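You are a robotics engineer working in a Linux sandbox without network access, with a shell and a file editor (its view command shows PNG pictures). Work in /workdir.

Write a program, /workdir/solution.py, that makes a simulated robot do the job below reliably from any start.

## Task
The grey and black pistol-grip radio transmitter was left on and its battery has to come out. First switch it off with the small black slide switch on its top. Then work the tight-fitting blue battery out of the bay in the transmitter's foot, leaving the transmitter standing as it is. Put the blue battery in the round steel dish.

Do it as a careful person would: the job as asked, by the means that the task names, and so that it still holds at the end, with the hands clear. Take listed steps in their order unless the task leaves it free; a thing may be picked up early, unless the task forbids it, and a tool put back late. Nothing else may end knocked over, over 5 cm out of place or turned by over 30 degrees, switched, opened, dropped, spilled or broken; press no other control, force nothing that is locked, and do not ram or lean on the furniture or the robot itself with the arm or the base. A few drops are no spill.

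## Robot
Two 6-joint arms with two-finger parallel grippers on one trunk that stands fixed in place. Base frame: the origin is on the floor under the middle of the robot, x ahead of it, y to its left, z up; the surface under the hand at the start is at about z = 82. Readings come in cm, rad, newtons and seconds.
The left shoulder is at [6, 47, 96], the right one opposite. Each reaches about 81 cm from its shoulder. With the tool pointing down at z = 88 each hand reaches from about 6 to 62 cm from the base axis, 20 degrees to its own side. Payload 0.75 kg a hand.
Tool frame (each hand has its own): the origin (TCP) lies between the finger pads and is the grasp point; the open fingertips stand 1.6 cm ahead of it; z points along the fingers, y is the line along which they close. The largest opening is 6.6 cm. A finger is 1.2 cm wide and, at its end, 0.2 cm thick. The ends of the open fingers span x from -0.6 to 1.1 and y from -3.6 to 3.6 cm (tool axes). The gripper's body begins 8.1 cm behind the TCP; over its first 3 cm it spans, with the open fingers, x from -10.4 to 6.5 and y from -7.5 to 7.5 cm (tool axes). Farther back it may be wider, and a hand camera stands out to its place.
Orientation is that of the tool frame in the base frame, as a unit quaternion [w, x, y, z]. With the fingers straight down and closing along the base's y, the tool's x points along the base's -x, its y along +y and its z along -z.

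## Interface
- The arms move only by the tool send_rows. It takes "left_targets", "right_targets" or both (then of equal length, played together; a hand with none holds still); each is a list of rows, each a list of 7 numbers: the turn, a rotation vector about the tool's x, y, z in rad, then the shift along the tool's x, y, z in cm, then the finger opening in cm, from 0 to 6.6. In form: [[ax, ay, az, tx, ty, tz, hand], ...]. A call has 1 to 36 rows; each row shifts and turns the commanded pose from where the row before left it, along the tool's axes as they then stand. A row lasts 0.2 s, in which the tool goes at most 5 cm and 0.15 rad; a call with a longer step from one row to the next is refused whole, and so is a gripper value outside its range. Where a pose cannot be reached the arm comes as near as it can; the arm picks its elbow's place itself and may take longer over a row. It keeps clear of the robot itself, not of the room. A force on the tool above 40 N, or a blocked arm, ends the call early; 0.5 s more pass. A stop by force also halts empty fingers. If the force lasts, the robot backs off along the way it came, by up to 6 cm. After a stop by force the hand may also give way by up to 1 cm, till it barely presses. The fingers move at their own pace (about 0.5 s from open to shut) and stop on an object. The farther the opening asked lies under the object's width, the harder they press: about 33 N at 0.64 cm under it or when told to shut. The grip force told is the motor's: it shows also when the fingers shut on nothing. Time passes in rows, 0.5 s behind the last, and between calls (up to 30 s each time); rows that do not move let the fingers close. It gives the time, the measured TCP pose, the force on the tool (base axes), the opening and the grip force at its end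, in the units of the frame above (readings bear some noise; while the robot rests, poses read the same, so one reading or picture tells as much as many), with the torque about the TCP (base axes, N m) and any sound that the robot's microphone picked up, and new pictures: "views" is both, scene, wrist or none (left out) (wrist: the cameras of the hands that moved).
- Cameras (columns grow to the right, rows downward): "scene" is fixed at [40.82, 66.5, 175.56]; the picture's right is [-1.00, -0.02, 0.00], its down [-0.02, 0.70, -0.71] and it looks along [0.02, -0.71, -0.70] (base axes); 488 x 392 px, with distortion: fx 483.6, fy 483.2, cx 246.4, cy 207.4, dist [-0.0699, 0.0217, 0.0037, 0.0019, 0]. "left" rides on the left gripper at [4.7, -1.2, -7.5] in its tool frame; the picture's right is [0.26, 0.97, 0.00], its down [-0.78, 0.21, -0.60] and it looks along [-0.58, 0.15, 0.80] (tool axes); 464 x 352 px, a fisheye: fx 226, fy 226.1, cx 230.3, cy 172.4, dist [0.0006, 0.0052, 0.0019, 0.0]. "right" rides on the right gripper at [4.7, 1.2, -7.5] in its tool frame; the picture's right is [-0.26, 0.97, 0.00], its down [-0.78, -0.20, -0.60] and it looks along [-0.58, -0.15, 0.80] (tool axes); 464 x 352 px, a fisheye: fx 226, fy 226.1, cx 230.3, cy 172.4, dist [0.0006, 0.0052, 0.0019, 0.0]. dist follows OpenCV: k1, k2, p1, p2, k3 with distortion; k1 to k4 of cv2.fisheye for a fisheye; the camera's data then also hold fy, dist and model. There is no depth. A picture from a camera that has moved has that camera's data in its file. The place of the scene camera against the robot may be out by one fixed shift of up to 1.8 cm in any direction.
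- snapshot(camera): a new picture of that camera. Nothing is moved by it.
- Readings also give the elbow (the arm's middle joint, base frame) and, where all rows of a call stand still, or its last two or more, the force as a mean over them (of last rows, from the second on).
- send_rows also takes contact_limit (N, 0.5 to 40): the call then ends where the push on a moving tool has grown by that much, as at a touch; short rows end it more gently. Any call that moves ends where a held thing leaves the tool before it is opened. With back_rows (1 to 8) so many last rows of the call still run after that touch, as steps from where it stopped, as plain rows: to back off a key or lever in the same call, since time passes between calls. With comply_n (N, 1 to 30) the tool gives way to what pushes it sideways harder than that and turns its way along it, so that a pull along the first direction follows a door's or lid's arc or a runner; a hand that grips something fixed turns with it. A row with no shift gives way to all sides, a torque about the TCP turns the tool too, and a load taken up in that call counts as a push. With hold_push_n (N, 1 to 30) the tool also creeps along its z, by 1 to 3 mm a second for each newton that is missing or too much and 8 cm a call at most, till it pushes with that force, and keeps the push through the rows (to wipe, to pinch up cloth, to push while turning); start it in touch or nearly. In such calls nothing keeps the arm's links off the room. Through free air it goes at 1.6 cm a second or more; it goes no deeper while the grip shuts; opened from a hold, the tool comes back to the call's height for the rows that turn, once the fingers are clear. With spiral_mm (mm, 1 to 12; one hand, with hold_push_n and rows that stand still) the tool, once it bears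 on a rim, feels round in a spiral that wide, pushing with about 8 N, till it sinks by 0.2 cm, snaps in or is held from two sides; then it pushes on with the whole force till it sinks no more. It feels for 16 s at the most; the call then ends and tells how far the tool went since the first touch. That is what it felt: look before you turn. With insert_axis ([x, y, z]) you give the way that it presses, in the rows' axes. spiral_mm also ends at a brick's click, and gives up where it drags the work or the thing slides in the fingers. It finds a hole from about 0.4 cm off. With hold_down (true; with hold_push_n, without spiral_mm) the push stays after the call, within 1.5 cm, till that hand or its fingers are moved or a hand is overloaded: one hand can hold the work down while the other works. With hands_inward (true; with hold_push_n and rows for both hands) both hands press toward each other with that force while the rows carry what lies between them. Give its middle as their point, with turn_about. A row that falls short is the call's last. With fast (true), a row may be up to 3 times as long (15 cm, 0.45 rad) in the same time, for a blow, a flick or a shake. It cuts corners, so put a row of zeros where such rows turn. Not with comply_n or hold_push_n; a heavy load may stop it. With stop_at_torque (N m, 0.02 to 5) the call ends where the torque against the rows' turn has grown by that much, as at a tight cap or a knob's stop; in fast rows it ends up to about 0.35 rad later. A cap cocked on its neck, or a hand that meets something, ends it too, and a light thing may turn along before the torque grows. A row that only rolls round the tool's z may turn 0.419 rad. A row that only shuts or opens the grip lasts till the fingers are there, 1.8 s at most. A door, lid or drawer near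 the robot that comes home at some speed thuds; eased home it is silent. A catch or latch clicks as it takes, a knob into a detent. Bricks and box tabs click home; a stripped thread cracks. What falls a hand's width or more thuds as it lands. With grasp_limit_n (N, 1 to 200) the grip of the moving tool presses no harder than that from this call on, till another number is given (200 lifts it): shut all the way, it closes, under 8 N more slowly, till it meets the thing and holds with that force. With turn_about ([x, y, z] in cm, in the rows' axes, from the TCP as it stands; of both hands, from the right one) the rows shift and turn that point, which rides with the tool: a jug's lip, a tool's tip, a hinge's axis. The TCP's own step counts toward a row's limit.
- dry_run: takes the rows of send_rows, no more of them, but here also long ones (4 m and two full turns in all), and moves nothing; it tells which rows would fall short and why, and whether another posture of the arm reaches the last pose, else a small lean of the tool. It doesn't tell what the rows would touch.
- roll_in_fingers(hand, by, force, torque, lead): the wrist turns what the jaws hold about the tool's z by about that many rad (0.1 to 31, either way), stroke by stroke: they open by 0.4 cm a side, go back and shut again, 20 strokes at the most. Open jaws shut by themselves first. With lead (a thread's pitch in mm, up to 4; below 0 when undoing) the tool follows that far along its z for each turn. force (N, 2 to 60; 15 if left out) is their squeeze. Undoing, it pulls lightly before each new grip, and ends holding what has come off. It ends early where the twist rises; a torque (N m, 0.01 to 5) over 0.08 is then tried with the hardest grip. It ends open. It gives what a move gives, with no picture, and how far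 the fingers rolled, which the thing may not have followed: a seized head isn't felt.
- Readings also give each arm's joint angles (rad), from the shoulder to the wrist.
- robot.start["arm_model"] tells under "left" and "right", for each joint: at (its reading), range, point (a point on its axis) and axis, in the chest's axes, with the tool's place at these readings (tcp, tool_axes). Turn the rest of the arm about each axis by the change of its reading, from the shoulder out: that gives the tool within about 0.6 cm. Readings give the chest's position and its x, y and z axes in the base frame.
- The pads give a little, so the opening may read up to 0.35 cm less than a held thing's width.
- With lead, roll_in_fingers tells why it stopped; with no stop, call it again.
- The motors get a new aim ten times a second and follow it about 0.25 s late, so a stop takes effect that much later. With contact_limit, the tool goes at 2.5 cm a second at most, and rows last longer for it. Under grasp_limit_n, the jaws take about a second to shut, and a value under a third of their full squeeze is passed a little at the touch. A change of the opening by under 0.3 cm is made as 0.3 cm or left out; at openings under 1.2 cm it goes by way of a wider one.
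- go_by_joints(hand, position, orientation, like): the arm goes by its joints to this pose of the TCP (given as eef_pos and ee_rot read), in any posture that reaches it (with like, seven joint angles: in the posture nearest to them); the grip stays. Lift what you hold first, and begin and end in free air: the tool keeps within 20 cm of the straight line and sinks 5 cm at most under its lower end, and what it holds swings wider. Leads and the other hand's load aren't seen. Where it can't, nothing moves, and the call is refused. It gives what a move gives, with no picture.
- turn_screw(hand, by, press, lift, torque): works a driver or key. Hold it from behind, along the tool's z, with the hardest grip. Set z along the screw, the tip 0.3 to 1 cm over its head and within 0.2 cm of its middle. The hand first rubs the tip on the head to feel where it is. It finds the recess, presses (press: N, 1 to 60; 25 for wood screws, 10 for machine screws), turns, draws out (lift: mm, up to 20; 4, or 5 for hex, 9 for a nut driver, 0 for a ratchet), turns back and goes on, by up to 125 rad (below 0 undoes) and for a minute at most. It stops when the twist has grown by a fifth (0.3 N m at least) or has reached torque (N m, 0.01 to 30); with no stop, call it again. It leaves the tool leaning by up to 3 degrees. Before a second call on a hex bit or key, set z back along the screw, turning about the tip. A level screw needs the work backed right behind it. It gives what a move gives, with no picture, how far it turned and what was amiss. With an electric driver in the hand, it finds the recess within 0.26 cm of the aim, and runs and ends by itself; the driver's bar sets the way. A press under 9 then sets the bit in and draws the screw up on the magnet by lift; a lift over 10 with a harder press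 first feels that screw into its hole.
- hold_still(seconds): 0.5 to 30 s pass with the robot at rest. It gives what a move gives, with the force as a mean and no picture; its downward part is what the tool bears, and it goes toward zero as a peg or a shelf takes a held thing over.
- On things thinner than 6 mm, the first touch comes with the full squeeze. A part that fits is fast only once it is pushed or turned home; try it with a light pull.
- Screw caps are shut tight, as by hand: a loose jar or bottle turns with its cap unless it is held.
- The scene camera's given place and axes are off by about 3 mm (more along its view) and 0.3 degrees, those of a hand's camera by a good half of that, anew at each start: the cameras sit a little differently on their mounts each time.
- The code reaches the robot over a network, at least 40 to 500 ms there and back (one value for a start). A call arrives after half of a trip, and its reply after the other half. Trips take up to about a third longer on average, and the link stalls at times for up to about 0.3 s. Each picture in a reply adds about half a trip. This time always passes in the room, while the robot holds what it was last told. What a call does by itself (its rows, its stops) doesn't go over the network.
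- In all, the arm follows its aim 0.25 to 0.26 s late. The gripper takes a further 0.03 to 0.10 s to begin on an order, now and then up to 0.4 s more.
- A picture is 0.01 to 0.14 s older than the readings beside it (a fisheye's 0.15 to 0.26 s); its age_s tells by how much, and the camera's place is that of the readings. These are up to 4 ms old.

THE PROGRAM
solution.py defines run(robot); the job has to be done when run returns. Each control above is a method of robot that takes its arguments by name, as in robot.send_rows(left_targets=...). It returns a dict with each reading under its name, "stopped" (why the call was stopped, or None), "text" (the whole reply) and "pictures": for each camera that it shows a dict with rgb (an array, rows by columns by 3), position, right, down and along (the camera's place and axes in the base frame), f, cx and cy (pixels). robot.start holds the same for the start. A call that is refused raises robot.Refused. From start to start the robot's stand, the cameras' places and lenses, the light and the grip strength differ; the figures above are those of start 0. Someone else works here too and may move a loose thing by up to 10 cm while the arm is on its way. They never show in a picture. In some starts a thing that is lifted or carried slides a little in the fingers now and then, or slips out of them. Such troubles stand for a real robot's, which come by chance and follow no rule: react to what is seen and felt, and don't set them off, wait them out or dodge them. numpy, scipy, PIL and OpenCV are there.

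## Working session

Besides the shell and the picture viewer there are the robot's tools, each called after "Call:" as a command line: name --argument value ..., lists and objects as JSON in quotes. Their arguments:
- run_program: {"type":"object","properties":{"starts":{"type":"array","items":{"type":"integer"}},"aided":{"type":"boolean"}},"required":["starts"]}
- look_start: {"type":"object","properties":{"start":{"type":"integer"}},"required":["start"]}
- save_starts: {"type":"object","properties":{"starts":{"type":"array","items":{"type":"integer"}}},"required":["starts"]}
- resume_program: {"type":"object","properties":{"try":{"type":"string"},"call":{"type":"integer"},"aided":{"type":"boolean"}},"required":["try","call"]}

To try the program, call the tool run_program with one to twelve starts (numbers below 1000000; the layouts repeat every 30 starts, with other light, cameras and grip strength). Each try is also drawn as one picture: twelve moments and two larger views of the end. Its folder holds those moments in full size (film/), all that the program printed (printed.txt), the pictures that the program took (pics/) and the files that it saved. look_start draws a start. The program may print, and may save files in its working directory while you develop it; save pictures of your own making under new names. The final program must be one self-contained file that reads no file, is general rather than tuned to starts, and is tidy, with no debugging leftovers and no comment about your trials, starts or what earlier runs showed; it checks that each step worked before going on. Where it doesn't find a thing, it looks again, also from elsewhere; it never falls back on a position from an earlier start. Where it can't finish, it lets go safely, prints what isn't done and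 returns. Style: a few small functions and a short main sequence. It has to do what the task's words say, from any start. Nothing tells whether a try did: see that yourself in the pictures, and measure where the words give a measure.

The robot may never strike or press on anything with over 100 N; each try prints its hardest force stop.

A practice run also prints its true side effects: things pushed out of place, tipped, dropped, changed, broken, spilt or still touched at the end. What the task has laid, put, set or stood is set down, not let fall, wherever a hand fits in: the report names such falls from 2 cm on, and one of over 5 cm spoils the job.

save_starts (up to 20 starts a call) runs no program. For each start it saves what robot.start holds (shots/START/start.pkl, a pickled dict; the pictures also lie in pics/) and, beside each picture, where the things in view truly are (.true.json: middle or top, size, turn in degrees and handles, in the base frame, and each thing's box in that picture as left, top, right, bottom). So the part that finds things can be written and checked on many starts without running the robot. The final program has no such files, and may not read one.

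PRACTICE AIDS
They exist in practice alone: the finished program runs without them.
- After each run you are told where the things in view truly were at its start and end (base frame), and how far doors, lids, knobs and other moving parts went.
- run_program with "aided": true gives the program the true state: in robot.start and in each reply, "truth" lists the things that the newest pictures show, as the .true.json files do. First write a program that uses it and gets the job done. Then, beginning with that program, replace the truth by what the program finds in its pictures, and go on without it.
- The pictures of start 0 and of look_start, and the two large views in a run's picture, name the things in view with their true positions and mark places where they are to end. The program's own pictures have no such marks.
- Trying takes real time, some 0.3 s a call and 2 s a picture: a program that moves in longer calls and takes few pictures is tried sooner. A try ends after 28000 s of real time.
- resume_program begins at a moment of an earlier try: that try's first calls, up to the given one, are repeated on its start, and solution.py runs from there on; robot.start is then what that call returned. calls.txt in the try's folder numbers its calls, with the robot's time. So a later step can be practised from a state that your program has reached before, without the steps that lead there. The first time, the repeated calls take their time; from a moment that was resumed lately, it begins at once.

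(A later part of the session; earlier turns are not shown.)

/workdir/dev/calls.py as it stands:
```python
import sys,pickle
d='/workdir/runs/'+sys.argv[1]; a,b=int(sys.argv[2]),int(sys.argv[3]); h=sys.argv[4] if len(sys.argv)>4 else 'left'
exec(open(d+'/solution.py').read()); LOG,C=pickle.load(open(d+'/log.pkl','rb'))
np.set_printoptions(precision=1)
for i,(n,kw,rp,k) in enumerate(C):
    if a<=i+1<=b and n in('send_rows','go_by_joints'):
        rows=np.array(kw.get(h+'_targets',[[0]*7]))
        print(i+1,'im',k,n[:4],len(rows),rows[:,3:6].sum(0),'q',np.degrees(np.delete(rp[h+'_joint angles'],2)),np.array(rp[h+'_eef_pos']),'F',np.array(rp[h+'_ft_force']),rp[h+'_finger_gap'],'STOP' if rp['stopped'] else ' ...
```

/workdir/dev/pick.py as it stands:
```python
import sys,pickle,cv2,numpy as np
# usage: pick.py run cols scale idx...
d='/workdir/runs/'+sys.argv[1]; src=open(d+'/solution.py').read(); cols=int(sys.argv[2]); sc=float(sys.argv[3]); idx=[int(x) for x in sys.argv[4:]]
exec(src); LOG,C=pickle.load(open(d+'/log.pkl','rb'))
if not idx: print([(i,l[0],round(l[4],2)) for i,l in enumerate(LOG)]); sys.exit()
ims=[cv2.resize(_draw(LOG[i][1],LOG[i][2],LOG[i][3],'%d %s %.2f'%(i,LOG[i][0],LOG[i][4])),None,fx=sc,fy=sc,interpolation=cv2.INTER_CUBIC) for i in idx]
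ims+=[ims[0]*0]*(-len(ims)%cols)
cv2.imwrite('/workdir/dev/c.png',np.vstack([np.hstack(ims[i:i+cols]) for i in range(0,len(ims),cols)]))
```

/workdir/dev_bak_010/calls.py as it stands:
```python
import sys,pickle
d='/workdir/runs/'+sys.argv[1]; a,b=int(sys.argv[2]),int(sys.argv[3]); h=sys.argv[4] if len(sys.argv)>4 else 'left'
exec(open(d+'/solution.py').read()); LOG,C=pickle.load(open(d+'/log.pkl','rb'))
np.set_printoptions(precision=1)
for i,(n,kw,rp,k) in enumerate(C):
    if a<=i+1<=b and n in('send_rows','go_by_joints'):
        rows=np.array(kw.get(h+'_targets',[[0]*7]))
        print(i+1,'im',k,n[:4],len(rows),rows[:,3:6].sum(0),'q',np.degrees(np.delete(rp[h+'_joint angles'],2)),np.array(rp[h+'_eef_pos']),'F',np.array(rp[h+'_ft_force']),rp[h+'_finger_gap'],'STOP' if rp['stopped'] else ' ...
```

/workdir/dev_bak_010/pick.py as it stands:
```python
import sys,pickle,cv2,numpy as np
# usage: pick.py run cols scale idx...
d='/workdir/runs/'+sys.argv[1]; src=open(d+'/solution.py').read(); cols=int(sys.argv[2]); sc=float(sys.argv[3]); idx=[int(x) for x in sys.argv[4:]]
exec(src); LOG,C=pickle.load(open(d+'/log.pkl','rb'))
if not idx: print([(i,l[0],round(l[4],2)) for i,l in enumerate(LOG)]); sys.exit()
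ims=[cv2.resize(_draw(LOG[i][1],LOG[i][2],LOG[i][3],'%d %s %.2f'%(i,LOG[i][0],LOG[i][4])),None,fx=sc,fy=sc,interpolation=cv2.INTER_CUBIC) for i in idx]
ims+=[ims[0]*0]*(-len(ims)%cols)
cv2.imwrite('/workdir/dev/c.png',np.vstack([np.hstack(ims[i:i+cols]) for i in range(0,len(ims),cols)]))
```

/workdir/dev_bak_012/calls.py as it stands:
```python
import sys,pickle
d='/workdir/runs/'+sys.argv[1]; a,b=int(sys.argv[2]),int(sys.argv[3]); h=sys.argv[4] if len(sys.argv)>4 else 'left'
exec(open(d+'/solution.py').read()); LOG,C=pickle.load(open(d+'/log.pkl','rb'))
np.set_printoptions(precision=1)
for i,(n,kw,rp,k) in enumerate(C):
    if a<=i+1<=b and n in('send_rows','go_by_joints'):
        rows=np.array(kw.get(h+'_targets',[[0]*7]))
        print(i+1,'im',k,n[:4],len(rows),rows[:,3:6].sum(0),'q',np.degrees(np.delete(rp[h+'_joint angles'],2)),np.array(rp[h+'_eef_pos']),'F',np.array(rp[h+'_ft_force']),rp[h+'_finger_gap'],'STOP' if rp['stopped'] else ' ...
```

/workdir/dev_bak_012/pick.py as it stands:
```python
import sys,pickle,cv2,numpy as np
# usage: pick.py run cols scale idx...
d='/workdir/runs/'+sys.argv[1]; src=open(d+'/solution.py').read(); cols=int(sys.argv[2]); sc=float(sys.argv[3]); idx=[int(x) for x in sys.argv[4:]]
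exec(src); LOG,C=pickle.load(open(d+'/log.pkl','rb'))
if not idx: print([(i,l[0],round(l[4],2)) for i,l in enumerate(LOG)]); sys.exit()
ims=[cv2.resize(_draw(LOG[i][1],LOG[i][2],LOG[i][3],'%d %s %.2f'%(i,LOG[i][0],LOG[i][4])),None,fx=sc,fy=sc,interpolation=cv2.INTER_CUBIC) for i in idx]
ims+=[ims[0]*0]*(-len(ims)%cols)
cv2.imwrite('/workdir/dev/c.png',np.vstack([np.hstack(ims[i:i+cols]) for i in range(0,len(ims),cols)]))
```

Call:
run_program --starts '[100,101,102,103,104,105,106,107,108,109,110,111]'

```text
start 100: the program ran to its end; ended at 187 s after 131 calls; force stops 0; side effects: none; picture: runs/016_start100/film.png
truly, at the start (base frame, cm): transmitter switch middle [47.7, 0.0, 101.8], slid to 1.2 (shut 0.0, open 1.2); radio transmitter middle [49.9, 0.0, 95.1], turned 0.0 degrees; transmitter battery middle [47.1, 0.0, 85.3], turned 0.0 degrees; steel parts dish middle [47.0, 18.0, 83.2], turned -90.0 degrees; lid middle [62.0, 47.0, 98.3], turned -90.0 degrees; front foam wheel middle [56.6, -37.7, 85.0], turned -57.0 degrees; fuel bottle middle [62.0, 47.0, 90.4], turned -90.0 degrees; exhaust coupler middle [60.5, -43.5, 83.3], turned -90.0 degrees
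truly, at the end (base frame, cm): transmitter switch middle [46.9, -0.1, 101.8], slid to 0.0 (shut 0.0, open 1.2); radio transmitter middle [50.3, 0.0, 95.1], turned 1.0 degrees; transmitter battery middle [46.6, 17.6, 83.1], turned -7.0 degrees; steel parts dish middle [47.0, 18.0, 83.2], turned -90.0 degrees; lid middle [62.0, 47.0, 98.3], turned -90.0 degrees; front foam wheel middle [56.6, -37.7, 85.0], turned -57.0 degrees; fuel bottle middle [62.0, 47.0, 90.4], turned -90.0 degrees; exhaust coupler middle [60.5, -43.5, 83.3], turned -90.0 degrees; front left suspension arm middle [60.2, -36.1, 84.1], turned to -0.0 degrees (shut 0.0, open 4.0); front belt pulley middle [62.1, -41.3, 84.2], turned to 1.4 degrees (shut 0.0, open 360.0); exhaust coupler middle [61.7, -45.0, 83.3], turned -90.0 degrees
truly, parts that move: transmitter switch slides from 0 (shut) to 12 (open) mm: 12 at the start, -0 to 12 on the way, 0 at the end; transmitter steering wheel turns from -35 (shut) to 35 (open) degrees: -0 at the start, -0 to -0 on the way, -0 at the end; transmitter brake trigger turns from 0 (shut) to 22 (open) degrees: -0 at the start, -0 to -0 on the way, -0 at the end; front left suspension arm turns from 0 (shut) to 4 (open) degrees: -0 at the start, -0 to -0 on the way, -0 at the end; front right suspension arm turns from 0 (shut) to 4 (open) degrees: -0 at the start, -0 to -0 on the way, -0 at the end; front belt pulley turns from 0 (shut) to 360 (open) degrees: 1.4 at the start, 1.4 to 1.4 on the way, 1.4 at the end; tank lid turns from 0 (shut) to 85 (open) degrees: -0 at the start, -0 to -0 on the way, -0 at the end; charger start key slides from 0 (shut) to 2 (open) mm: -0 at the start, -0 to -0 on the way, -0 at the end
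calls 131 time [186.5]

start 101: the program ran to its end; ended at 166 s after 123 calls; force stops 0; side effects: none; picture: runs/016_start101/film.png
truly, at the start (base frame, cm): transmitter switch middle [47.7, -5.0, 101.8], slid to 1.2 (shut 0.0, open 1.2); radio transmitter middle [49.9, -5.0, 95.1], turned 0.0 degrees; transmitter battery middle [47.1, -5.0, 85.3], turned 0.0 degrees; steel parts dish middle [47.0, 13.0, 83.2], turned -90.0 degrees; lid middle [62.0, 42.0, 98.3], turned -90.0 degrees; front foam wheel middle [56.6, -42.7, 85.0], turned -57.0 degrees; front left steering knuckle middle [57.4, -42.2, 85.0], turned to -0.0 degrees (shut -18.0, open 18.0); fuel bottle middle [62.0, 42.0, 90.4], turned -90.0 degrees; front left suspension arm middle [60.2, -41.1, 84.1], turned to -0.0 degrees (shut 0.0, open 4.0); exhaust coupler middle [60.5, -48.5, 83.3], turned -90.0 degrees
truly, at the end (base frame, cm): transmitter switch middle [46.7, -4.8, 101.8], slid to -0.0 (shut 0.0, open 1.2); radio transmitter middle [50.2, -4.8, 95.1], turned 1.0 degrees; transmitter battery middle [46.9, 12.6, 83.1], turned -11.0 degrees; steel parts dish middle [47.0, 13.0, 83.2], turned -90.0 degrees; lid middle [62.0, 42.0, 98.3], turned -90.0 degrees; front foam wheel middle [56.6, -42.7, 85.0], turned -57.0 degrees; front left steering knuckle middle [57.4, -42.2, 85.0], turned to -0.0 degrees (shut -18.0, open 18.0); fuel bottle middle [62.0, 42.0, 90.4], turned -90.0 degrees; front left suspension arm middle [60.2, -41.1, 84.1], turned to -0.0 degrees (shut 0.0, open 4.0); exhaust coupler middle [60.5, -48.5, 83.3], turned -90.0 degrees; front left tie rod middle [62.0, -43.2, 84.9], turned to 0.0 degrees (shut -20.0, open 20.0); front belt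 pulley middle [62.1, -46.3, 84.2], turned to 1.4 degrees (shut 0.0, open 360.0); exhaust coupler middle [61.7, -50.0, 83.3], turned -90.0 degrees
truly, parts that move: transmitter switch slides from 0 (shut) to 12 (open) mm: 12 at the start, -0 to 12 on the way, -0 at the end; front left steering knuckle turns from -18 (shut) to 18 (open) degrees: -0 at the start, -0 to -0 on the way, -0 at the end; front left suspension arm turns from 0 (shut) to 4 (open) degrees: -0 at the start, -0 to -0 on the way, -0 at the end; transmitter steering wheel turns from -35 (shut) to 35 (open) degrees: -0 at the start, -0 to -0 on the way, -0 at the end; front belt pulley turns from 0 (shut) to 360 (open) degrees: 1.4 at the start, 1.4 to 1.4 on the way, 1.4 at the end; front right suspension arm turns from 0 (shut) to 4 (open) degrees: -0 at the start, -0 to -0 on the way, -0 at the end; front right steering knuckle turns from -18 (shut) to 18 (open) degrees: -0 at the start, -0 to -0 on the way, -0 at the end; tank lid turns from 0 (shut) to 85 (open) degrees: -0 at the start, -0 to -0 on the way, -0 at the end
calls 123 time [166.1]

start 102: the program ran to its end; ended at 303 s after 206 calls; force stops 0; side effects: none; picture: runs/016_start102/film.png
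truly, at the start (base frame, cm): transmitter switch middle [52.7, -5.0, 101.8], slid to 1.2 (shut 0.0, open 1.2); radio transmitter middle [54.9, -5.0, 95.1], turned 0.0 degrees; transmitter battery middle [52.1, -5.0, 85.3], turned 0.0 degrees; steel parts dish middle [52.0, 13.0, 83.2], turned -90.0 degrees; lid middle [67.0, 42.0, 98.3], turned -90.0 degrees; front foam wheel middle [61.6, -42.7, 85.0], turned -57.0 degrees
truly, at the end (base frame, cm): transmitter switch middle [51.6, -4.8, 101.8], slid to 0.0 (shut 0.0, open 1.2); radio transmitter middle [55.0, -4.7, 95.1], turned 1.0 degrees; transmitter battery middle [51.7, 12.7, 83.1], turned -8.0 degrees; steel parts dish middle [52.0, 13.0, 83.2], turned -90.0 degrees; lid middle [67.0, 42.0, 98.3], turned -90.0 degrees; front foam wheel middle [61.6, -42.7, 85.0], turned -57.0 degrees; front left steering knuckle middle [62.4, -42.2, 85.0], turned to -0.0 degrees (shut -18.0, open 18.0)
truly, parts that move: transmitter switch slides from 0 (shut) to 12 (open) mm: 12 at the start, -0 to 12 on the way, 0 at the end; transmitter steering wheel turns from -35 (shut) to 35 (open) degrees: -0 at the start, -0 to -0 on the way, 0 at the end; front left suspension arm turns from 0 (shut) to 4 (open) degrees: -0 at the start, -0 to -0 on the way, -0 at the end; front belt pulley turns from 0 (shut) to 360 (open) degrees: 1.4 at the start, 1.4 to 1.4 on the way, 1.4 at the end; front right suspension arm turns from 0 (shut) to 4 (open) degrees: -0 at the start, -0 to -0 on the way, -0 at the end; tank lid turns from 0 (shut) to 85 (open) degrees: -0 at the start, -0 to -0 on the way, -0 at the end; transmitter brake trigger turns from 0 (shut) to 22 (open) degrees: -0 at the start, -0 to -0 on the way, -0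 at the end; charger start key slides from 0 (shut) to 2 (open) mm: -0 at the start, -0 to -0 on the way, -0 at the end
  STOP 95 send_rows stopped in row 5 (left hand): the held thing left the tool; the commanded pose is now the measured one
move_battery: a move was stopped (stopped in row 5 (left hand): the held thing left the tool; the commanded pose is now the measured one)
  STOP 127 send_rows stopped in row 5 (left hand): the force on the tool changed by as much as was asked; the commanded pose now lies on the row's line, as far along as the tool got
calls 206 time [302.5]

start 103: the program ran to its end; ended at 174 s after 123 calls; force stops 0; side effects: none; picture: runs/016_start103/film.png
truly, at the start (base frame, cm): radio transmitter middle [49.9, 0.0, 95.1], turned 0.0 degrees; transmitter battery middle [47.1, 0.0, 85.3], turned 0.0 degrees; steel parts dish middle [47.0, 18.0, 83.2], turned -90.0 degrees; lid middle [62.0, 47.0, 98.3], turned -90.0 degrees; front foam wheel middle [56.6, -37.7, 85.0], turned -57.0 degrees; fuel bottle middle [62.0, 47.0, 90.4], turned -90.0 degrees; exhaust coupler middle [60.5, -43.5, 83.3], turned -90.0 degrees
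truly, at the end (base frame, cm): radio transmitter middle [50.0, 0.1, 95.1], turned 0.0 degrees; transmitter battery middle [46.9, 17.9, 83.1], turned -3.0 degrees; steel parts dish middle [47.0, 18.0, 83.2], turned -90.0 degrees; lid middle [62.0, 47.0, 98.3], turned -90.0 degrees; front foam wheel middle [56.6, -37.7, 85.0], turned -57.0 degrees; fuel bottle middle [62.0, 47.0, 90.4], turned -90.0 degrees; exhaust coupler middle [60.5, -43.5, 83.3], turned -90.0 degrees; front left suspension arm middle [60.2, -36.1, 84.1], turned to -0.0 degrees (shut 0.0, open 4.0); front belt pulley middle [62.1, -41.3, 84.2], turned to 1.4 degrees (shut 0.0, open 360.0); exhaust coupler middle [61.7, -45.0, 83.3], turned -90.0 degrees
truly, parts that move: transmitter steering wheel turns from -35 (shut) to 35 (open) degrees: -0 at the start, -0 to -0 on the way, 0 at the end; transmitter brake trigger turns from 0 (shut) to 22 (open) degrees: -0 at the start, -0 to -0 on the way, -0 at the end; front left suspension arm turns from 0 (shut) to 4 (open) degrees: -0 at the start, -0 to -0 on the way, -0 at the end; front belt pulley turns from 0 (shut) to 360 (open) degrees: 1.4 at the start, 1.4 to 1.4 on the way, 1.4 at the end; front right suspension arm turns from 0 (shut) to 4 (open) degrees: -0 at the start, -0 to -0 on the way, -0 at the end; tank lid turns from 0 (shut) to 85 (open) degrees: -0 at the start, -0 to -0 on the way, -0 at the end; charger start key slides from 0 (shut) to 2 (open) mm: -0 at the start, -0 to -0 on the way, -0 at the end; charger current dial turns from 0 (shut) to 90 (open) degrees: 0 at the start, 0 to 0 on the way, 0 at the end
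calls 123 time [173.6]

start 104: the program ran to its end; ended at 157 s after 123 calls; force stops 0; side effects: none; picture: runs/016_start104/film.png
truly, at the start (base frame, cm): transmitter switch middle [47.7, -5.0, 101.8], slid to 1.2 (shut 0.0, open 1.2); radio transmitter middle [49.9, -5.0, 95.1], turned 0.0 degrees; transmitter battery middle [47.1, -5.0, 85.3], turned 0.0 degrees; steel parts dish middle [47.0, 13.0, 83.2], turned -90.0 degrees; lid middle [62.0, 42.0, 98.3], turned -90.0 degrees; front foam wheel middle [56.6, -42.7, 85.0], turned -57.0 degrees; front left steering knuckle middle [57.4, -42.2, 85.0], turned to -0.0 degrees (shut -18.0, open 18.0); fuel bottle middle [62.0, 42.0, 90.4], turned -90.0 degrees; front left suspension arm middle [60.2, -41.1, 84.1], turned to -0.0 degrees (shut 0.0, open 4.0); exhaust coupler middle [60.5, -48.5, 83.3], turned -90.0 degrees
truly, at the end (base frame, cm): transmitter switch middle [46.5, -5.1, 101.8], slid to 0.0 (shut 0.0, open 1.2); radio transmitter middle [49.9, -5.1, 95.1], turned 0.0 degrees; transmitter battery middle [46.8, 12.9, 83.1], turned -6.0 degrees; steel parts dish middle [47.0, 13.0, 83.2], turned -90.0 degrees; lid middle [62.0, 42.0, 98.3], turned -90.0 degrees; front foam wheel middle [56.6, -42.7, 85.0], turned -57.0 degrees; front left steering knuckle middle [57.4, -42.2, 85.0], turned to -0.0 degrees (shut -18.0, open 18.0); fuel bottle middle [62.0, 42.0, 90.4], turned -90.0 degrees; front left suspension arm middle [60.2, -41.1, 84.1], turned to -0.0 degrees (shut 0.0, open 4.0); exhaust coupler middle [60.5, -48.5, 83.3], turned -90.0 degrees; front belt pulley middle [62.1, -46.3, 84.2], turned to 1.4 degrees (shut 0.0, open 360.0); exhaust coupler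 middle [61.7, -50.0, 83.3], turned -90.0 degrees
truly, parts that move: transmitter switch slides from 0 (shut) to 12 (open) mm: 12 at the start, -0 to 12 on the way, 0 at the end; front left steering knuckle turns from -18 (shut) to 18 (open) degrees: -0 at the start, -0 to -0 on the way, -0 at the end; front left suspension arm turns from 0 (shut) to 4 (open) degrees: -0 at the start, -0 to -0 on the way, -0 at the end; transmitter steering wheel turns from -35 (shut) to 35 (open) degrees: -0 at the start, -0 to -0 on the way, 0 at the end; transmitter brake trigger turns from 0 (shut) to 22 (open) degrees: -0 at the start, -0 to -0 on the way, -0 at the end; front belt pulley turns from 0 (shut) to 360 (open) degrees: 1.4 at the start, 1.4 to 1.4 on the way, 1.4 at the end; front right suspension arm turns from 0 (shut) to 4 (open) degrees: -0 at the start, -0 to -0 on the way, -0 at the end; front right steering knuckle turns from -18 (shut) to 18 (open) degrees: -0 at the start, -0 to -0 on the way, -0 at the end
calls 123 time [156.7]

start 105: the program ran to its end; ended at 418 s after 369 calls; force stops 7, the hardest at 40 N; side effects: none; picture: runs/016_start105/film.png
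truly, at the start (base frame, cm): transmitter switch middle [52.7, -5.0, 101.8], slid to 1.2 (shut 0.0, open 1.2); radio transmitter middle [54.9, -5.0, 95.1], turned 0.0 degrees; transmitter battery middle [52.1, -5.0, 85.3], turned 0.0 degrees; steel parts dish middle [52.0, 13.0, 83.2], turned -90.0 degrees; lid middle [67.0, 42.0, 98.3], turned -90.0 degrees; front foam wheel middle [61.6, -42.7, 85.0], turned -57.0 degrees
truly, at the end (base frame, cm): transmitter switch middle [51.5, -4.6, 101.8], slid to 0.0 (shut 0.0, open 1.2); radio transmitter middle [54.9, -4.6, 95.1], turned 1.0 degrees; transmitter battery middle [52.3, -4.7, 85.6], turned -3.0 degrees; steel parts dish middle [52.0, 13.0, 83.2], turned -90.0 degrees; lid middle [67.0, 42.0, 98.3], turned -90.0 degrees; front foam wheel middle [61.6, -42.7, 85.0], turned -57.0 degrees; front left steering knuckle middle [62.4, -42.2, 85.0], turned to -0.0 degrees (shut -18.0, open 18.0)
truly, parts that move: transmitter switch slides from 0 (shut) to 12 (open) mm: 12 at the start, -0 to 12 on the way, 0 at the end; transmitter steering wheel turns from -35 (shut) to 35 (open) degrees: -0 at the start, -0 to -0 on the way, 0 at the end; front left steering knuckle turns from -18 (shut) to 18 (open) degrees: -0 at the start, -0 to -0 on the way, -0 at the end; transmitter brake trigger turns from 0 (shut) to 22 (open) degrees: -0 at the start, -0 to -0 on the way, -0 at the end; front left suspension arm turns from 0 (shut) to 4 (open) degrees: -0 at the start, -0 to -0 on the way, -0 at the end; front belt pulley turns from 0 (shut) to 360 (open) degrees: 1.4 at the start, 1.4 to 1.4 on the way, 1.4 at the end; front right suspension arm turns from 0 (shut) to 4 (open) degrees: -0 at the start, -0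 to -0 on the way, -0 at the end; charger start key slides from 0 (shut) to 2 (open) mm: -0 at the start, -0 to -0 on the way, -0 at the end
ows stopped in row 4 (left hand): the force on the tool changed by as much as was asked; the commanded pose now lies on the row's line, as far along as the tool got
  STOP 217 send_rows stopped in row 3 (left hand): the force on the tool passed its limit at 40 N (the readings are from after the stop); the commanded pose is now the measured one
move_battery: a move was stopped (stopped in row 3 (left hand): the force on the tool passed its limit at 40 N (the readings are from after the stop); the commanded pose is now the measured one)
  STOP 220 send_rows stopped in row 4 (left hand): the force on the tool changed by as much as was asked; the commanded pose now lies on the row's line, as far along as the tool got
  STOP 263 send_rows stopped in row 3 (left hand): the force on the tool passed its limit at 40 N (the readings are from after the stop); the commanded pose is now the measured one
move_battery: a move was stopped (stopped in row 3 (left hand): the force on the tool passed its limit at 40 N (the readings are from after the stop); the commanded pose is now the measured one)
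  STOP 266 send_rows stopped in row 5 (left hand): the force on the tool changed by as much as was asked; the commanded pose now lies on the row's line, as far along as the tool got
  STOP 313 send_rows stopped in row 2 (left hand): the force on the tool passed its limit at 40 N (the readings are from after the stop); the commanded pose is now the measured one
move_battery: a move was stopped (stopped in row 2 (left hand): the force on the tool passed its limit at 40 N (the readings are from after the stop); the commanded pose is now the measured one)
  STOP 316 send_rows stopped in row 5 (left hand): the force on the tool changed by as much as was asked; the commanded pose now lies on the row's line, as far along as the tool got
  STOP 356 send_rows stopped in row 2 (left hand): the force on the tool passed its limit at 40 N (the readings are from after the stop); the commanded pose is now the measured one
move_battery: a move was stopped (stopped in row 2 (left hand): the force on the tool passed its limit at 40 N (the readings are from after the stop); the commanded pose is now the measured one)
  STOP 359 send_rows stopped in row 3 (left hand): the force on the tool changed by as much as was asked; the commanded pose now lies on the row's line, as far along as the tool got
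Not done: the battery is not in the dish (move_battery failed again and again).
calls 369 time [417.9]

start 106: the program ran to its end; ended at 156 s after 114 calls; force stops 0; side effects: none; picture: runs/016_start106/film.png
truly, at the start (base frame, cm): transmitter switch middle [47.7, 0.0, 101.8], slid to 1.2 (shut 0.0, open 1.2); radio transmitter middle [49.9, 0.0, 95.1], turned 0.0 degrees; transmitter battery middle [47.1, 0.0, 85.3], turned 0.0 degrees; steel parts dish middle [47.0, 18.0, 83.2], turned -90.0 degrees; lid middle [62.0, 47.0, 98.3], turned -90.0 degrees; front foam wheel middle [56.6, -37.7, 85.0], turned -57.0 degrees; fuel bottle middle [62.0, 47.0, 90.4], turned -90.0 degrees; exhaust coupler middle [60.5, -43.5, 83.3], turned -90.0 degrees
truly, at the end (base frame, cm): radio transmitter middle [49.9, 0.1, 95.1], turned 1.0 degrees; transmitter battery middle [47.0, 18.2, 83.1], turned 0.0 degrees; steel parts dish middle [47.0, 18.0, 83.2], turned -90.0 degrees; lid middle [62.0, 47.0, 98.3], turned -90.0 degrees; front foam wheel middle [56.6, -37.7, 85.0], turned -57.0 degrees; fuel bottle middle [62.0, 47.0, 90.4], turned -90.0 degrees; exhaust coupler middle [60.5, -43.5, 83.3], turned -90.0 degrees; front left suspension arm middle [60.2, -36.1, 84.1], turned to -0.0 degrees (shut 0.0, open 4.0); front belt pulley middle [62.1, -41.3, 84.2], turned to 1.4 degrees (shut 0.0, open 360.0); exhaust coupler middle [61.7, -45.0, 83.3], turned -90.0 degrees
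truly, parts that move: transmitter switch slides from 0 (shut) to 12 (open) mm: 12 at the start, -0 to 12 on the way, 0 at the end; transmitter steering wheel turns from -35 (shut) to 35 (open) degrees: -0 at the start, -0 to -0 on the way, 0 at the end; front left suspension arm turns from 0 (shut) to 4 (open) degrees: -0 at the start, -0 to -0 on the way, -0 at the end; transmitter brake trigger turns from 0 (shut) to 22 (open) degrees: -0 at the start, -0 to -0 on the way, -0 at the end; front belt pulley turns from 0 (shut) to 360 (open) degrees: 1.4 at the start, 1.4 to 1.4 on the way, 1.4 at the end; front right suspension arm turns from 0 (shut) to 4 (open) degrees: -0 at the start, -0 to -0 on the way, -0 at the end; tank lid turns from 0 (shut) to 85 (open) degrees: -0 at the start, -0 to -0 on the way, -0 at the end; charger start key slides from 0 (shut) to 2 (open) mm: -0 at the start, -0 to -0 on the way, -0 at the end
calls 114 time [156.2]

start 107: the program ran to its end; ended at 187 s after 162 calls; force stops 0; side effects: none; picture: runs/016_start107/film.png
truly, at the start (base frame, cm): transmitter switch middle [47.7, -5.0, 101.8], slid to 1.2 (shut 0.0, open 1.2); radio transmitter middle [49.9, -5.0, 95.1], turned 0.0 degrees; transmitter battery middle [47.1, -5.0, 85.3], turned 0.0 degrees; steel parts dish middle [47.0, 13.0, 83.2], turned -90.0 degrees; lid middle [62.0, 42.0, 98.3], turned -90.0 degrees; front foam wheel middle [56.6, -42.7, 85.0], turned -57.0 degrees; front left steering knuckle middle [57.4, -42.2, 85.0], turned to -0.0 degrees (shut -18.0, open 18.0); fuel bottle middle [62.0, 42.0, 90.4], turned -90.0 degrees; front left suspension arm middle [60.2, -41.1, 84.1], turned to -0.0 degrees (shut 0.0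, open 4.0); exhaust coupler middle [60.5, -48.5, 83.3], turned -90.0 degrees
truly, at the end (base frame, cm): transmitter switch middle [46.5, -5.1, 101.8], slid to 0.0 (shut 0.0, open 1.2); radio transmitter middle [49.9, -5.1, 95.1], turned 1.0 degrees; transmitter battery middle [45.4, 13.1, 83.1], turned 2.0 degrees; steel parts dish middle [46.9, 13.0, 83.2], turned -90.0 degrees; lid middle [62.0, 42.0, 98.3], turned -90.0 degrees; front foam wheel middle [56.6, -42.7, 85.0], turned -57.0 degrees; front left steering knuckle middle [57.4, -42.2, 85.0], turned to -0.0 degrees (shut -18.0, open 18.0); fuel bottle middle [62.0, 42.0, 90.4], turned -90.0 degrees; front left suspension arm middle [60.2, -41.1, 84.1], turned to -0.0 degrees (shut 0.0, open 4.0); exhaust coupler middle [60.5, -48.5, 83.3], turned -90.0 degrees; front belt pulley middle [62.1, -46.3, 84.2], turned to 1.4 degrees (shut 0.0, open 360.0); exhaust coupler middle [61.7, -50.0, 83.3], turned -90.0 degrees
truly, parts that move: transmitter switch slides from 0 (shut) to 12 (open) mm: 12 at the start, -0 to 12 on the way, 0 at the end; front left steering knuckle turns from -18 (shut) to 18 (open) degrees: -0 at the start, -0 to -0 on the way, -0 at the end; front left suspension arm turns from 0 (shut) to 4 (open) degrees: -0 at the start, -0 to -0 on the way, -0 at the end; transmitter steering wheel turns from -35 (shut) to 35 (open) degrees: -0 at the start, -0 to -0 on the way, 0 at the end; transmitter brake trigger turns from 0 (shut) to 22 (open) degrees: -0 at the start, -0 to -0 on the way, -0 at the end; front belt pulley turns from 0 (shut) to 360 (open) degrees: 1.4 at the start, 1.4 to 1.4 on the way, 1.4 at the end; front right suspension arm turns from 0 (shut) to 4 (open) degrees: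 -0 at the start, -0 to -0 on the way, -0 at the end; front right steering knuckle turns from -18 (shut) to 18 (open) degrees: -0 at the start, -0 to -0 on the way, -0 at the end
  STOP 90 send_rows stopped in row 4 (left hand): the held thing left the tool; the commanded pose is now the measured one
move_battery: a move was stopped (stopped in row 4 (left hand): the held thing left the tool; the commanded pose is now the measured one)
calls 162 time [186.8]

start 108: the program ran to its end; ended at 182 s after 130 calls; force stops 0; side effects: none; picture: runs/016_start108/film.png
truly, at the start (base frame, cm): transmitter switch middle [52.7, -5.0, 101.8], slid to 1.2 (shut 0.0, open 1.2); radio transmitter middle [54.9, -5.0, 95.1], turned 0.0 degrees; transmitter battery middle [52.1, -5.0, 85.3], turned 0.0 degrees; steel parts dish middle [52.0, 13.0, 83.2], turned -90.0 degrees; lid middle [67.0, 42.0, 98.3], turned -90.0 degrees; front foam wheel middle [61.6, -42.7, 85.0], turned -57.0 degrees
truly, at the end (base frame, cm): transmitter switch middle [51.5, -4.9, 101.8], slid to 0.0 (shut 0.0, open 1.2); radio transmitter middle [54.9, -4.9, 95.1], turned 1.0 degrees; transmitter battery middle [53.5, 12.9, 85.0], turned 12.0 degrees; steel parts dish middle [52.1, 13.1, 83.2], turned -90.0 degrees; front foam wheel middle [61.6, -42.7, 85.0], turned -57.0 degrees; front left steering knuckle middle [62.4, -42.2, 85.0], turned to -0.0 degrees (shut -18.0, open 18.0)
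truly, parts that move: transmitter switch slides from 0 (shut) to 12 (open) mm: 12 at the start, -0 to 12 on the way, 0 at the end; transmitter steering wheel turns from -35 (shut) to 35 (open) degrees: -0 at the start, -0 to -0 on the way, -0 at the end; front left steering knuckle turns from -18 (shut) to 18 (open) degrees: -0 at the start, -0 to -0 on the way, -0 at the end; front left suspension arm turns from 0 (shut) to 4 (open) degrees: -0 at the start, -0 to -0 on the way, -0 at the end; front belt pulley turns from 0 (shut) to 360 (open) degrees: 1.4 at the start, 1.4 to 1.4 on the way, 1.4 at the end; front right suspension arm turns from 0 (shut) to 4 (open) degrees: -0 at the start, -0 to -0 on the way, -0 at the end; tank lid turns from 0 (shut) to 85 (open) degrees: -0 at the start, -0 to -0 on the way, -0 at the end; transmitter brake trigger turns from 0 (shut) to 22 (open) degrees: -0 at the start, -0 to -0 on the way, -0 at the end
move_battery: the hand has met something
  STOP 114 send_rows stopped in row 14 (left hand): the force on the tool changed by as much as was asked; the commanded pose now lies on the row's line, as far along as the tool got
calls 130 time [181.7]

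start 109: the program ran to its end; ended at 156 s after 106 calls; force stops 0; side effects: none; picture: runs/016_start109/film.png
truly, at the start (base frame, cm): transmitter switch middle [47.7, 0.0, 101.8], slid to 1.2 (shut 0.0, open 1.2); radio transmitter middle [49.9, 0.0, 95.1], turned 0.0 degrees; transmitter battery middle [47.1, 0.0, 85.3], turned 0.0 degrees; steel parts dish middle [47.0, 18.0, 83.2], turned -90.0 degrees; lid middle [62.0, 47.0, 98.3], turned -90.0 degrees; front foam wheel middle [56.6, -37.7, 85.0], turned -57.0 degrees; fuel bottle middle [62.0, 47.0, 90.4], turned -90.0 degrees; exhaust coupler middle [60.5, -43.5, 83.3], turned -90.0 degrees
truly, at the end (base frame, cm): transmitter switch middle [46.6, 0.1, 101.8], slid to -0.0 (shut 0.0, open 1.2); radio transmitter middle [50.0, 0.1, 95.1], turned 1.0 degrees; transmitter battery middle [47.0, 18.1, 83.1], turned 0.0 degrees; steel parts dish middle [47.0, 18.0, 83.2], turned -90.0 degrees; lid middle [62.0, 47.0, 98.3], turned -90.0 degrees; front foam wheel middle [56.6, -37.7, 85.0], turned -57.0 degrees; fuel bottle middle [62.0, 47.0, 90.4], turned -90.0 degrees; exhaust coupler middle [60.5, -43.5, 83.3], turned -90.0 degrees; front left suspension arm middle [60.2, -36.1, 84.1], turned to -0.0 degrees (shut 0.0, open 4.0); front belt pulley middle [62.1, -41.3, 84.2], turned to 1.4 degrees (shut 0.0, open 360.0); exhaust coupler middle [61.7, -45.0, 83.3], turned -90.0 degrees
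truly, parts that move: transmitter switch slides from 0 (shut) to 12 (open) mm: 12 at the start, -0 to 12 on the way, -0 at the end; transmitter steering wheel turns from -35 (shut) to 35 (open) degrees: -0 at the start, -0 to -0 on the way, -0 at the end; transmitter brake trigger turns from 0 (shut) to 22 (open) degrees: -0 at the start, -0 to -0 on the way, -0 at the end; front left suspension arm turns from 0 (shut) to 4 (open) degrees: -0 at the start, -0 to -0 on the way, -0 at the end; front right suspension arm turns from 0 (shut) to 4 (open) degrees: -0 at the start, -0 to -0 on the way, -0 at the end; front right steering knuckle turns from -18 (shut) to 18 (open) degrees: -0 at the start, -0 to -0 on the way, -0 at the end; front belt pulley turns from 0 (shut) to 360 (open) degrees: 1.4 at the start, 1.4 to 1.4 on the way, 1.4 at the end; tank lid turns from 0 (shut) to 85 (open) degrees: -0 at the start, -0 to -0 on the way, -0 at the end
calls 106 time [155.8]

start 110: the program ran to its end; ended at 161 s after 128 calls; force stops 0; side effects: none; picture: runs/016_start110/film.png
truly, at the start (base frame, cm): transmitter switch middle [47.7, -5.0, 101.8], slid to 1.2 (shut 0.0, open 1.2); radio transmitter middle [49.9, -5.0, 95.1], turned 0.0 degrees; transmitter battery middle [47.1, -5.0, 85.3], turned 0.0 degrees; steel parts dish middle [47.0, 13.0, 83.2], turned -90.0 degrees; lid middle [62.0, 42.0, 98.3], turned -90.0 degrees; front foam wheel middle [56.6, -42.7, 85.0], turned -57.0 degrees; front left steering knuckle middle [57.4, -42.2, 85.0], turned to -0.0 degrees (shut -18.0, open 18.0); fuel bottle middle [62.0, 42.0, 90.4], turned -90.0 degrees; front left suspension arm middle [60.2, -41.1, 84.1], turned to -0.0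 degrees (shut 0.0, open 4.0); exhaust coupler middle [60.5, -48.5, 83.3], turned -90.0 degrees
truly, at the end (base frame, cm): transmitter switch middle [46.4, -5.3, 101.8], slid to 0.0 (shut 0.0, open 1.2); radio transmitter middle [49.8, -5.3, 95.1], turned 1.0 degrees; transmitter battery middle [46.9, 13.1, 83.1], turned -6.0 degrees; steel parts dish middle [47.0, 13.0, 83.2], turned -90.0 degrees; lid middle [62.0, 42.0, 98.3], turned -90.0 degrees; front foam wheel middle [56.6, -42.7, 85.0], turned -57.0 degrees; front left steering knuckle middle [57.4, -42.2, 85.0], turned to -0.0 degrees (shut -18.0, open 18.0); fuel bottle middle [62.0, 42.0, 90.4], turned -90.0 degrees; front left suspension arm middle [60.2, -41.1, 84.1], turned to -0.0 degrees (shut 0.0, open 4.0); exhaust coupler middle [60.5, -48.5, 83.3], turned -90.0 degrees; front belt pulley middle [62.1, -46.3, 84.2], turned to 1.4 degrees (shut 0.0, open 360.0); exhaust coupler middle [61.7, -50.0, 83.3], turned -90.0 degrees
truly, parts that move: transmitter switch slides from 0 (shut) to 12 (open) mm: 12 at the start, -0 to 12 on the way, 0 at the end; front left steering knuckle turns from -18 (shut) to 18 (open) degrees: -0 at the start, -0 to -0 on the way, -0 at the end; front left suspension arm turns from 0 (shut) to 4 (open) degrees: -0 at the start, -0 to -0 on the way, -0 at the end; transmitter steering wheel turns from -35 (shut) to 35 (open) degrees: -0 at the start, -0 to -0 on the way, -0 at the end; transmitter brake trigger turns from 0 (shut) to 22 (open) degrees: -0 at the start, -0 to -0 on the way, -0 at the end; front belt pulley turns from 0 (shut) to 360 (open) degrees: 1.4 at the start, 1.4 to 1.4 on the way, 1.4 at the end; front right suspension arm turns from 0 (shut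) to 4 (open) degrees: -0 at the start, -0 to -0 on the way, -0 at the end; front right steering knuckle turns from -18 (shut) to 18 (open) degrees: -0 at the start, -0 to -0 on the way, -0 at the end
calls 128 time [160.5]

start 111: the program ran to its end; ended at 145 s after 111 calls; force stops 0; side effects: none; picture: runs/016_start111/film.png
truly, at the start (base frame, cm): transmitter switch middle [47.7, 0.0, 101.8], slid to 1.2 (shut 0.0, open 1.2); radio transmitter middle [49.9, 0.0, 95.1], turned 0.0 degrees; transmitter battery middle [47.1, 0.0, 85.3], turned 0.0 degrees; steel parts dish middle [47.0, 18.0, 83.2], turned -90.0 degrees; lid middle [62.0, 47.0, 98.3], turned -90.0 degrees; front foam wheel middle [56.6, -37.7, 85.0], turned -57.0 degrees; fuel bottle middle [62.0, 47.0, 90.4], turned -90.0 degrees; front left steering knuckle middle [57.4, -37.2, 85.0], turned to -0.0 degrees (shut -18.0, open 18.0); exhaust coupler middle [60.5, -43.5, 83.3], turned -90.0 degrees
truly, at the end (base frame, cm): transmitter switch middle [46.3, 0.0, 101.8], slid to 0.0 (shut 0.0, open 1.2); radio transmitter middle [49.7, 0.1, 95.1], turned 1.0 degrees; transmitter battery middle [46.9, 18.0, 83.1], turned 0.0 degrees; steel parts dish middle [47.0, 18.0, 83.2], turned -90.0 degrees; lid middle [62.0, 47.0, 98.3], turned -90.0 degrees; front foam wheel middle [56.6, -37.7, 85.0], turned -57.0 degrees; fuel bottle middle [62.0, 47.0, 90.4], turned -90.0 degrees; front left steering knuckle middle [57.4, -37.2, 85.0], turned to -0.0 degrees (shut -18.0, open 18.0); exhaust coupler middle [60.5, -43.5, 83.3], turned -90.0 degrees; front left suspension arm middle [60.2, -36.1, 84.1], turned to -0.0 degrees (shut 0.0, open 4.0); front belt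 pulley middle [62.1, -41.3, 84.2], turned to 1.4 degrees (shut 0.0, open 360.0); exhaust coupler middle [61.7, -45.0, 83.3], turned -90.0 degrees
truly, parts that move: transmitter switch slides from 0 (shut) to 12 (open) mm: 12 at the start, -0 to 12 on the way, 0 at the end; front left steering knuckle turns from -18 (shut) to 18 (open) degrees: -0 at the start, -0 to -0 on the way, -0 at the end; transmitter steering wheel turns from -35 (shut) to 35 (open) degrees: -0 at the start, -0 to -0 on the way, -0 at the end; transmitter brake trigger turns from 0 (shut) to 22 (open) degrees: -0 at the start, -0 to -0 on the way, -0 at the end; front left suspension arm turns from 0 (shut) to 4 (open) degrees: -0 at the start, -0 to -0 on the way, -0 at the end; front belt pulley turns from 0 (shut) to 360 (open) degrees: 1.4 at the start, 1.4 to 1.4 on the way, 1.4 at the end; front right suspension arm turns from 0 (shut) to 4 (open) degrees: -0 at the start, -0 to -0 on the way, -0 at the end; charger start key slides from 0 (shut) to 2 (open) mm: -0 at the start, -0 to -0 on the way, -0 at the end
calls 111 time [145.2]
```

```bash
cd /workdir && grep -h "pinch\|knob" runs/016_start103/detail.txt | cut -c1-80; sed -n '/skew/,/T trouble/p' runs/016_start105/detail.txt | cut -c1-170 | head -13; grep STOP runs/016_start105/printed.txt | cut -c1-50 | head -3; n=$(grep STOP runs/016_start105/printed.txt | head -1 | awk '{print $2}'); python3 dev/calls.py 016_start105 $((n-16)) $((n+3)); echo; sed -n '/take gap/,$p' runs/016_start108/detail.txt | cut -c1-220; python3 dev/calls.py 016_start108 92 118
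```

```text
  pinch gap 3.62 True
11:f0.67/0.2   knob -0.6
13:f0.74 14:r0.75/0.9   skew -4
15:f0.74/0.3   at [-0.04  0.24 -0.04] [-1. -0.  0.]
16:f0.66/0.2   at [ 0.2  -0.14  0.03] [-0. -0. -0.]
17:f0.58/0.2 18:f0.59/0.1 19:f0.58/0.0   at [ 0.05  0.01 -0.02] [ 0. -1.  0.]
20:f0.58/0.2 21:f0.57/0.1   at [-0.03  0.03  0.16] [-0. -1.  0.]
  take gap 1.98
22:f0.64/0.2   lift [-0.12 -0.01  0.16] [-0. -0.  0.] 1.98
23:f0.67/0.2   lift [-0.04  0.01  0.4 ] [-0. -1.  0.] 1.98
  T trouble 
25:f0.74 26:r0.74/1.1   skew -4
27:f0.74/0.3   at [ 0.13 -0.03  0.24] [-0.  0. -0.]
28:f0.66/0.2   at [ 0.02 -0.04 -0.13] [-0. -1. -0.]
29:f0.59/0.2   at [-0.   -0.06  0.1 ] [ 0. -1. -0.]
  STOP 106 send_rows stopped in row 3 (left hand):
  STOP 109 send_rows stopped in row 6 (left hand):
  STOP 144 send_rows stopped in row 3 (left hand):
90 im 20 send 1 [-0.1 -0.3 -0.4] q [ 62.7  63.1  44.  -74.1  54.7  97.9] [51.1 -6.  87.8] F [ 1.8 -1.3  3.7] 4.39  
93 im 21 send 1 [-1.6 -0.3 -0.9] q [ 63.   63.1  44.  -72.7  55.2  96.8] [50.7 -6.1 87.4] F [-0.4  4.3 -3.9] 4.39  
94 im 21 send 1 [-0.5  0.   0.3] q [ 62.8  63.1  44.4 -73.9  54.4  98.1] [50.8 -6.2 87.5] F [ 12.1 -25.6  -7. ] 4.39  
95 im 21 send 1 [-0.1 -0.  -0.3] q [ 62.8  63.1  44.6 -74.5  54.8  98.7] [50.9 -6.  87.5] F [  8.  -15.6  -7.4] 4.39  
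96 im 21 send 1 [-0.1 -0.1 -0.2] q [ 63.   63.1  44.5 -75.1  55.3  98.8] [50.8 -6.1 87.7] F [ 1.7 -2.  -4.6] 4.39  
99 im 22 send 3 [-0.  0. -0.] q [ 63.1  63.   44.3 -75.1  55.5  98.7] [50.8 -6.1 88. ] F [-2.8  7.2 -0.3] 1.98  
100 im 22 send 2 [-0.4  0.  -0.2] q [ 63.1  62.9  44.4 -74.9  55.5  98.4] [50.8 -6.1 88. ] F [ 15.1 -29.5  -4. ] 1.98  
103 im 23 send 3 [-0.5  0.  -0.3] q [ 63.   62.8  44.5 -74.5  55.5  98. ] [50.8 -6.  88. ] F [ 18.5 -32.9  -8.4] 1.98  
106 im 24 send 3 [-0.5  0.  -0.2] q [ 63.   62.4  44.8 -73.9  55.5  97.6] [50.7 -6.  88. ] F [ 3.  -3.6 -0.2] 1.98 STOP 
108 im 25 send 1 [2.3 0.2 0.9] q [ 63.1  62.9  44.4 -74.9  55.4  98. ] [50.7 -6.1 88. ] F [-15.4  26.   11.9] 1.98  
109 im 25 send 35 [ 1.8 -1.7  1.9] q [ 63.2  64.1  43.  -76.1  55.7  99.1] [50.9 -6.3 87.8] F [-0.4 -0.3  0.4] 1.98 STOP 

  take gap 2.0
18:f0.71/0.3   lift [ 0.15 -0.01 -0.29] [ 0.  1. -0.] 2.0
19:f0.66/0.3   lift [0.26 0.02 0.3 ] [0. 1. 0.] 2.0
20:f0.64/0.1   lift [0.24 0.03 0.92] [0. 1. 0.] 1.95
21:f0.77/0.3 22:d0.81/0.6 23:d0.85/1.0 24:d0.73/0.8 25:d0.75/0.1 26:d0.76/0.2   T trouble 
28:f0.66 29:r0.72/0.9 30:f0.69
94 im 23 send 7 [-0.6  5.8  1.3] q [ 59.2  32.5  97.6 -84.3  44.9 119.2] [45.7  7.8 88.6] F [  8.1 -15.8  -7.9] 1.95  
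97 im 24 send 6 [-0.5  5.7  1.9] q [ 53.2  29.8 105.2 -93.8  42.4 126.4] [48.1 13.2 88. ] F [  9.  -14.1  -8. ] 1.95  
100 im 25 send 1 [ 0.   0.3 -0.6] q [ 53.2  28.3 107.3 -95.2  41.8 127.7] [47.6 13.5 88.4] F [  8.  -12.9  -8.1] 1.95  
103 im 26 send 3 [-0.3 -0.   3.1] q [ 48.3  28.6  99.5 -74.7  34.1 104.3] [50.2 13.6 88.5] F [-11.5  11.3   2.4] 1.95  
104 im 26 send 1 [-0.3 -0.2  0.3] q [ 47.7  28.6  99.2 -74.2  32.1 103.5] [50.5 13.3 88.5] F [-11.8  10.    2.2] 1.95  
107 im 27 send 3 [1.1 0.3 1.9] q [ 47.6  31.8  97.5 -78.   32.6 107.8] [51.3 13.  87. ] F [-9.9 11.4  7.5] 1.95  
108 im 27 send 1 [0.5 0.2 0.2] q [ 47.1  31.7  97.2 -75.9  31.6 105.3] [51.5 13.  86.9] F [-7.5  4.   9.3] 1.95  
109 im 27 send 1 [0.4 0.2 0.1] q [ 46.9  31.4  97.  -73.2  31.2 102.9] [51.3 13.1 86.9] F [-3.5 -0.8  7.8] 1.95  
110 im 27 send 1 [0.3 0.2 0.2] q [ 46.3  31.   96.8 -70.3  30.1  99.6] [51.4 13.1 87. ] F [-5.6  2.8 11.6] 1.95  
111 im 27 send 1 [0.4 0.2 0.1] q [ 46.   30.8  96.8 -68.5  29.4  98.1] [51.4 13.2 87. ] F [-0.9 -2.7 14. ] 1.95  
113 im 28 send 1 [0.6 0.2 0.4] q [ 45.9  30.8  96.9 -69.1  29.2  98.9] [51.4 13.2 87. ] F [ 3.7 -8.2 16.7] 1.95  
114 im 28 send 36 [9.7 0.9 9.5] q [ 45.7  34.6  97.5 -80.   27.8 110.6] [51.8 13.1 84.2] F [1.5 0.4 0.8] 1.98 STOP 
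115 im 28 send 3 [ 0. -0.  0.] q [ 45.7  34.5  97.4 -79.1  27.8 109.1] [51.8 13.2 84.2] F [-2.1  2.3  0.6] 4.37  
116 im 28 send 7 [ -0.9  -0.2 -10. ] q [ 51.5  19.6 109.5 -73.5  32.2 108.1] [45.2 14.1 90.3] F [ 10.9 -10.3  -5. ] 4.37  
117 im 28 send 3 [ 0.  0. -0.] q [ 51.7  19.6 109.6 -73.7  32.8 108.1] [45.1 14.2 90.4] F [ 7.5 -5.8 -6. ] 6.58  
118 im 28 go_b 1 [0 0 0] q [ 71.   15.   97.2 -64.9  63.8  98.7] [ 36.5   8.3 101.7] F [ 0.3  2.4 -8.3] 6.58  
```

```bash
cd /workdir && python3 dev/pick.py 016_start108 4 1 17 19 20 21 22 24 26 30
```

```text
(no output)
```

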